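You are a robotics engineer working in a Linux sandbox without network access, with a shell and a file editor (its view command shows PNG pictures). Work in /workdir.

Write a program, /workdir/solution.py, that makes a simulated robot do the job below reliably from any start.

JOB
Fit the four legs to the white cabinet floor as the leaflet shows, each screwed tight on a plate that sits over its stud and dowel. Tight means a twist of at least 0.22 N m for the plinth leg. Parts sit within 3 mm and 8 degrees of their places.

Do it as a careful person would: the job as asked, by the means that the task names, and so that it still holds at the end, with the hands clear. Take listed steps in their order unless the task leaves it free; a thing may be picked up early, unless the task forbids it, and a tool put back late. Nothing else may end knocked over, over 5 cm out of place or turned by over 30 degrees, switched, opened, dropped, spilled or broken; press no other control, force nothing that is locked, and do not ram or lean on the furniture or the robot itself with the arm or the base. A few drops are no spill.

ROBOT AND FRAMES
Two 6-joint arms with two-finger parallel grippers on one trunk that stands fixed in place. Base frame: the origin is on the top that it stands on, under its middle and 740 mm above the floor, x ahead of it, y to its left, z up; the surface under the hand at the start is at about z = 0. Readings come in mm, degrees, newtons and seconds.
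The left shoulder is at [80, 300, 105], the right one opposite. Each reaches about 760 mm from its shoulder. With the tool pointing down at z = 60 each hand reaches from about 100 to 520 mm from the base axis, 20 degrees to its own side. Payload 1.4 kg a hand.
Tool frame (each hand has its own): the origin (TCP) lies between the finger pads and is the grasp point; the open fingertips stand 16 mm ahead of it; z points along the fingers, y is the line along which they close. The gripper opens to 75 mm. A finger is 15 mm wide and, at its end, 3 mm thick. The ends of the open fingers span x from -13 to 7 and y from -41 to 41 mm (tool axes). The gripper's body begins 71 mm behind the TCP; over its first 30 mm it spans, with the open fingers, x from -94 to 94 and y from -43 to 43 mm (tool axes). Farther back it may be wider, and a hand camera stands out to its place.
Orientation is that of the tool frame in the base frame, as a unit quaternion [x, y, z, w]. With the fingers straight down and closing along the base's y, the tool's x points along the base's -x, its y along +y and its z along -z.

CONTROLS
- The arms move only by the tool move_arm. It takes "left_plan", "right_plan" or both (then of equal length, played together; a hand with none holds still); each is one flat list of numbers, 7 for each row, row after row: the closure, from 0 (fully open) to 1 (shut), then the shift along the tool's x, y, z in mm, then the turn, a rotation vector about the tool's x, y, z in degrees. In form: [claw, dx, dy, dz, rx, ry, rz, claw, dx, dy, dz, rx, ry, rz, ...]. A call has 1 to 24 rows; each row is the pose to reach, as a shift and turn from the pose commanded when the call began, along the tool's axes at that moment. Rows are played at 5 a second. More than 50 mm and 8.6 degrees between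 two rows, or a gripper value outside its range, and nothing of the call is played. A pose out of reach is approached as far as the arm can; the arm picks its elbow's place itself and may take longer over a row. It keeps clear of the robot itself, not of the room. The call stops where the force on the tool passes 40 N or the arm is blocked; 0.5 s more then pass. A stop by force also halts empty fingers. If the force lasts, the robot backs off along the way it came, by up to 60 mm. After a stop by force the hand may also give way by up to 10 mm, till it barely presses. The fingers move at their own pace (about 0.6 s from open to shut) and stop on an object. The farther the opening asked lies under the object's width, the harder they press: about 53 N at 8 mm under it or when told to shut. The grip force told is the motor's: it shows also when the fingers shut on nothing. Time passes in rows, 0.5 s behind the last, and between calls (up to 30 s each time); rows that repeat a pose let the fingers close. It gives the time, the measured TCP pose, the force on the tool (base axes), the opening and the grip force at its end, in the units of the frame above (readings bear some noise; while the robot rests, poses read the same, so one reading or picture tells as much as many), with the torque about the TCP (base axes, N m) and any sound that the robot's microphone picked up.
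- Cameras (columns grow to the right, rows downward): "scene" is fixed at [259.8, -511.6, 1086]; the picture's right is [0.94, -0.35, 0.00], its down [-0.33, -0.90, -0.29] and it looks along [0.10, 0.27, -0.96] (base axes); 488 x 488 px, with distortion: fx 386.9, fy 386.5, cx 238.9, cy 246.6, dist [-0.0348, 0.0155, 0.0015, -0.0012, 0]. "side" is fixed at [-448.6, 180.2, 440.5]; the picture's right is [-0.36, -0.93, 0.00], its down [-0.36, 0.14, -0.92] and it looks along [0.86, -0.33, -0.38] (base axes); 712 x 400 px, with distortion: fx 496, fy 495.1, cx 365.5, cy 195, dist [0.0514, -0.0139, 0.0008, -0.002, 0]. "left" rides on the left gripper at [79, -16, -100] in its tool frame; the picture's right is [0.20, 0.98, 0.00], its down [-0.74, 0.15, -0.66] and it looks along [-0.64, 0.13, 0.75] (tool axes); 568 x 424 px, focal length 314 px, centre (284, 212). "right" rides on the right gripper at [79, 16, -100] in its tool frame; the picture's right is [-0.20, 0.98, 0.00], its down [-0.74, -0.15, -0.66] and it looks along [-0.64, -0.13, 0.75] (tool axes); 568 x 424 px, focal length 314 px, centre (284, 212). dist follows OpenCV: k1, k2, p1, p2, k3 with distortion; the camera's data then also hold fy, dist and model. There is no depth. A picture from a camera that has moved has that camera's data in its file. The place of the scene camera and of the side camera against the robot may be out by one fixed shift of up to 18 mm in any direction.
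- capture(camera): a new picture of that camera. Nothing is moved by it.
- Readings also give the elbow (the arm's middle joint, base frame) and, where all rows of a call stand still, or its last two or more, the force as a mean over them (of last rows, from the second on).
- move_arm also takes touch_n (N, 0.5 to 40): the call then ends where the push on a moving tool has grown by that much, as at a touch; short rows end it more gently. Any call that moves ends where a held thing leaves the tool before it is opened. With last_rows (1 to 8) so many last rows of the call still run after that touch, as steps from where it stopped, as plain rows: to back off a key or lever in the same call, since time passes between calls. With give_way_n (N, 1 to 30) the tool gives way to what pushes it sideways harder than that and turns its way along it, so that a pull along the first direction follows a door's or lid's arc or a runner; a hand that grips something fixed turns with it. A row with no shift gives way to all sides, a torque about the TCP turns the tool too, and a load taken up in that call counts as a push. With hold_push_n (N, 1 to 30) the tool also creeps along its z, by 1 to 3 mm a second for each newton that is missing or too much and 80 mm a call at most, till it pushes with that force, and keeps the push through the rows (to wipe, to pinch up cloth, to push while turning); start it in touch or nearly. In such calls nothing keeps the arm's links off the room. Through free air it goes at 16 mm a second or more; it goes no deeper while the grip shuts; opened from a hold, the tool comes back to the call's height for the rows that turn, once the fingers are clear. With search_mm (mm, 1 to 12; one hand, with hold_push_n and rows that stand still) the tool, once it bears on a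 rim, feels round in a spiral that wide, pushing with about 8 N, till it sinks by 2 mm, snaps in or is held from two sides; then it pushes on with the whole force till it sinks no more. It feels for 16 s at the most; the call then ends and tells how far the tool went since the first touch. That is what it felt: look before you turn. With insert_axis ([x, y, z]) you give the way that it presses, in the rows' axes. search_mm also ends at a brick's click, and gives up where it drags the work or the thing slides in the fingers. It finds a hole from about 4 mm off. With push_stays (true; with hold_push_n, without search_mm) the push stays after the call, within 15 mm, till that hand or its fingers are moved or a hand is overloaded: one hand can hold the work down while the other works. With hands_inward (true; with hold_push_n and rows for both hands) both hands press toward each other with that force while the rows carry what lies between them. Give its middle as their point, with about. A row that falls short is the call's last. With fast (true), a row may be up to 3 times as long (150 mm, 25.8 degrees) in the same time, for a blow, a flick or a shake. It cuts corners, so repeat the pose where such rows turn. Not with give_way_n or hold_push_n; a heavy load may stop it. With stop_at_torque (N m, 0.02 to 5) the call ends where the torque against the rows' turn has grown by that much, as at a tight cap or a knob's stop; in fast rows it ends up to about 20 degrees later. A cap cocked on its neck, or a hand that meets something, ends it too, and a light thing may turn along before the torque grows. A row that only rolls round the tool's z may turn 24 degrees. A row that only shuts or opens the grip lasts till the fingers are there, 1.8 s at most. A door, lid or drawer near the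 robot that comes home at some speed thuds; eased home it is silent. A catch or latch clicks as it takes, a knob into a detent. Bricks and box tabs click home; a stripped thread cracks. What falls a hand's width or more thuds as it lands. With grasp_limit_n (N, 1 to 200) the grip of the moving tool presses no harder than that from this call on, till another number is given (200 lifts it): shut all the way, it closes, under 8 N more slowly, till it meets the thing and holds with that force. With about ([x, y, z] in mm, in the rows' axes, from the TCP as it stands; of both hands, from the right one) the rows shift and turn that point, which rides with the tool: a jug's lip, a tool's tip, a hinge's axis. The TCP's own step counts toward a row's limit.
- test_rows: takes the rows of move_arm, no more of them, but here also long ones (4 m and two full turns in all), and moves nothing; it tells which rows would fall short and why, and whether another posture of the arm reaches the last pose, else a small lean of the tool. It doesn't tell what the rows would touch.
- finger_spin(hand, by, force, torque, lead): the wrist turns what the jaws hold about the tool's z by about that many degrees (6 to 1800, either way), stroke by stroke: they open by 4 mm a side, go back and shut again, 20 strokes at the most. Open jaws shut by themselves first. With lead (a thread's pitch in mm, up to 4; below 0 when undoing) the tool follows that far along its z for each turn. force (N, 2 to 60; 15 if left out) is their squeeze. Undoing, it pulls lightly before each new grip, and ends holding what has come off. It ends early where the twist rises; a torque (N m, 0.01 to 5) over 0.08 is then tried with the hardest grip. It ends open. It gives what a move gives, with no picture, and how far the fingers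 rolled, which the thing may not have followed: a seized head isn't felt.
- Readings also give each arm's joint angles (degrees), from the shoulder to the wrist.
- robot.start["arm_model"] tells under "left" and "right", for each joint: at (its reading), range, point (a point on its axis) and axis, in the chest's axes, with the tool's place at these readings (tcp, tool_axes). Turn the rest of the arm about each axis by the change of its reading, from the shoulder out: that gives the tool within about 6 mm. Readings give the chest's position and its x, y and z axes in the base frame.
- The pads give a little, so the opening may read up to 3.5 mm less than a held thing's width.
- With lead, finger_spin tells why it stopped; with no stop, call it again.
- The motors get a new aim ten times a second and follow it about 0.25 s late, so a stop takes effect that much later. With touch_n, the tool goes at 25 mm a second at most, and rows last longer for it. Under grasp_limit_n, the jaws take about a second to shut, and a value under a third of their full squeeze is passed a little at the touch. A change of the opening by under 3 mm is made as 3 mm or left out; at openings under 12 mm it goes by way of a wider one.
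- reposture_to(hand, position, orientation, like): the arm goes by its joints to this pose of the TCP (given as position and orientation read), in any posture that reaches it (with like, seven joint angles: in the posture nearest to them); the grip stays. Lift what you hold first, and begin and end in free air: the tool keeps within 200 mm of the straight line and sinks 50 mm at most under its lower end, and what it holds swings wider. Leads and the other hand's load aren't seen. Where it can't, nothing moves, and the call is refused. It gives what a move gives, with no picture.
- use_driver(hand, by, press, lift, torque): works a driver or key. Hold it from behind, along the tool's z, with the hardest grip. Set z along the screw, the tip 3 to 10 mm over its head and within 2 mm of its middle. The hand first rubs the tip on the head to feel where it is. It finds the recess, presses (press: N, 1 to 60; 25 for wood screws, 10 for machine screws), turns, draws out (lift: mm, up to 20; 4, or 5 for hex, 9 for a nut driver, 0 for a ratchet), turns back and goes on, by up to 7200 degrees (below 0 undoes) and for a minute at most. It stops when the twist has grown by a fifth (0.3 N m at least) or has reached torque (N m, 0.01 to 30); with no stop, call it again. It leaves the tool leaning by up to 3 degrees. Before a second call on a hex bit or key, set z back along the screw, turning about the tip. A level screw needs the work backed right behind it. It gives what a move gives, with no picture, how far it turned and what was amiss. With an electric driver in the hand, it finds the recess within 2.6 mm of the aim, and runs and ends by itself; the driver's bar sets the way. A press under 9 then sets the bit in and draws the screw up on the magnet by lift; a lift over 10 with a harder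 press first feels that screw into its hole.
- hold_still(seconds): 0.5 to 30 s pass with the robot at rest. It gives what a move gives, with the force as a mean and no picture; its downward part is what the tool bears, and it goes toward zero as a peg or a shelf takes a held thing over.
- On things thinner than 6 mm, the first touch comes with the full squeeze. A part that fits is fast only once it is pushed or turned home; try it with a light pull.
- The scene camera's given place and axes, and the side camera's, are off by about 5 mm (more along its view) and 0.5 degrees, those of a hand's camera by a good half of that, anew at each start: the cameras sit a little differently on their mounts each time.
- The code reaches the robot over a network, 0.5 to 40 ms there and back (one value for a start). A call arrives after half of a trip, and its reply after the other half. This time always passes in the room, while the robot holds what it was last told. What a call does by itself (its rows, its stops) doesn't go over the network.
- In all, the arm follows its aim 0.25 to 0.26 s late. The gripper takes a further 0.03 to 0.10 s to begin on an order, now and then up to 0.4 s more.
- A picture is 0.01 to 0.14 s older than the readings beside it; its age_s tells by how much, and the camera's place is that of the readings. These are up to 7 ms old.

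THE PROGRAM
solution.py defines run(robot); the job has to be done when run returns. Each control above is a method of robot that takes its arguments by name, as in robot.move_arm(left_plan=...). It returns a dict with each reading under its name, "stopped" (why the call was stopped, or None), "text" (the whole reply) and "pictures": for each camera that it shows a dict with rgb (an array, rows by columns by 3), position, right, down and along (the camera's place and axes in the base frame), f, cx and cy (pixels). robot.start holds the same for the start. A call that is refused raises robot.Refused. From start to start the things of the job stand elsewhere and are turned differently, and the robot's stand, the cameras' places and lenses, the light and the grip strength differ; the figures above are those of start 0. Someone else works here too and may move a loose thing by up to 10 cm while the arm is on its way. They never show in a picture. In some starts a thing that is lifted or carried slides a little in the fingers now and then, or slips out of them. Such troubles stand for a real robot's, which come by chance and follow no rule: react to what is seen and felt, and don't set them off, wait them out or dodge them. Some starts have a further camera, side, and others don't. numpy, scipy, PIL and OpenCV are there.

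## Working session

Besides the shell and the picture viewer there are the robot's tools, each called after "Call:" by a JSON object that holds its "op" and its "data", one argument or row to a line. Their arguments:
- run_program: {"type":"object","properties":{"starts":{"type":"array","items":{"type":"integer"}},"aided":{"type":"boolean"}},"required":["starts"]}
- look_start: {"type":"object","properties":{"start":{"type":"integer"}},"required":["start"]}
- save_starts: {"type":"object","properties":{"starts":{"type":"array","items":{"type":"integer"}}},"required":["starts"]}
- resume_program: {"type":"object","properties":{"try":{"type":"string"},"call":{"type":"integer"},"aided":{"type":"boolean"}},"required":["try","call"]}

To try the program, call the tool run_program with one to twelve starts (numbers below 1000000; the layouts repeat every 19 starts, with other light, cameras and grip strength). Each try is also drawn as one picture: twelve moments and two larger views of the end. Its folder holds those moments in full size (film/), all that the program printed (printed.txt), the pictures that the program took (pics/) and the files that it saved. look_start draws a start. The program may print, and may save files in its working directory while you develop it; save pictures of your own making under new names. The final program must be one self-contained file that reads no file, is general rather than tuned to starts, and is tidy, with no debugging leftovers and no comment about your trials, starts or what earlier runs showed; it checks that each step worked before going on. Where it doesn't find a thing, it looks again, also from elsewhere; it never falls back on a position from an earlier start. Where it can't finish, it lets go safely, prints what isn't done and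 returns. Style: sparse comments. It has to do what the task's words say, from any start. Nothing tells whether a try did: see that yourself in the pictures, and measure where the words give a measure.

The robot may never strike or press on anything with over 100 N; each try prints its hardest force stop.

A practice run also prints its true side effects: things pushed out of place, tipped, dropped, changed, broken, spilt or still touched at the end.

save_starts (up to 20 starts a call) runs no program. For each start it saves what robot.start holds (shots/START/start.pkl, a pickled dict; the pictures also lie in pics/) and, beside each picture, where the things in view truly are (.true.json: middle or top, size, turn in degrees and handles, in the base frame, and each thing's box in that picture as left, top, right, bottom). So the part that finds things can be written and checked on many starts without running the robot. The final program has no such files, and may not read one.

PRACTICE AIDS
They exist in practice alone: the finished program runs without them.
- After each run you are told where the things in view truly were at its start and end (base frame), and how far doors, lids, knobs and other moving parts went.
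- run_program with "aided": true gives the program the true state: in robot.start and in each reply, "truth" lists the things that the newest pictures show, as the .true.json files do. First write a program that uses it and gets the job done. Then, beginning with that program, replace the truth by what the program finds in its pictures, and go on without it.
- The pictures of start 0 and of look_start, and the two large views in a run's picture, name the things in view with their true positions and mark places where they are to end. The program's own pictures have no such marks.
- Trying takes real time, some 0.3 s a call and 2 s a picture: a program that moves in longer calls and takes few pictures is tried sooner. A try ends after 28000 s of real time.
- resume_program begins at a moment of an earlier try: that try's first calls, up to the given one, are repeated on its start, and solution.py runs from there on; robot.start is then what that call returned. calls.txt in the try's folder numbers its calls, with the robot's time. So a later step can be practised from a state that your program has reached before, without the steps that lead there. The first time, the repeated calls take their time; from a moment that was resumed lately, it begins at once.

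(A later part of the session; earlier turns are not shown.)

View /workdir/v/a.png

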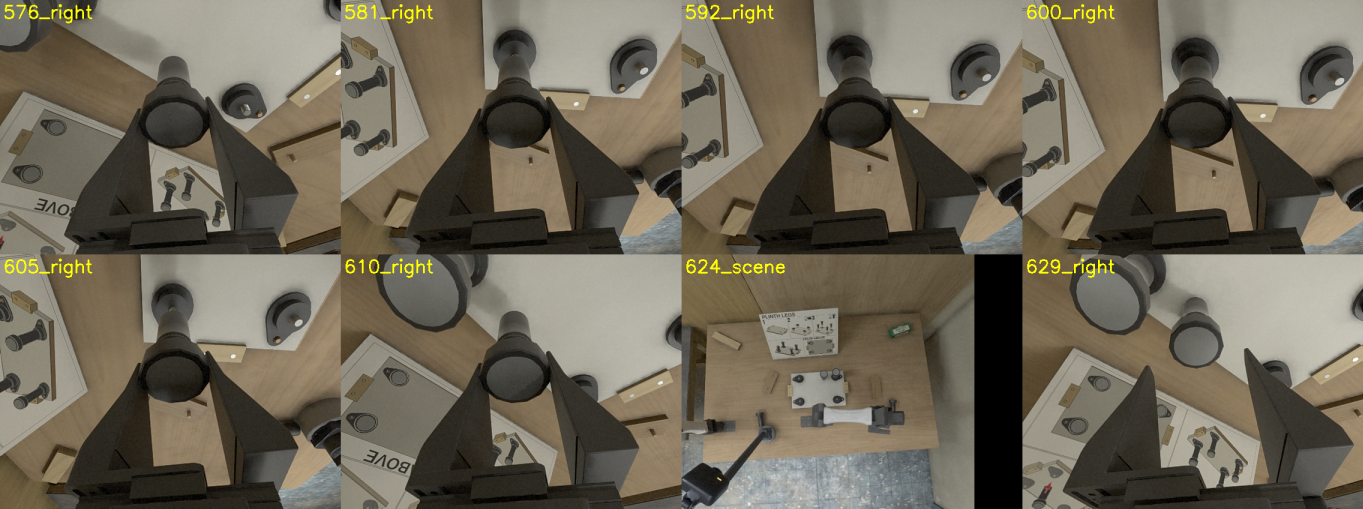

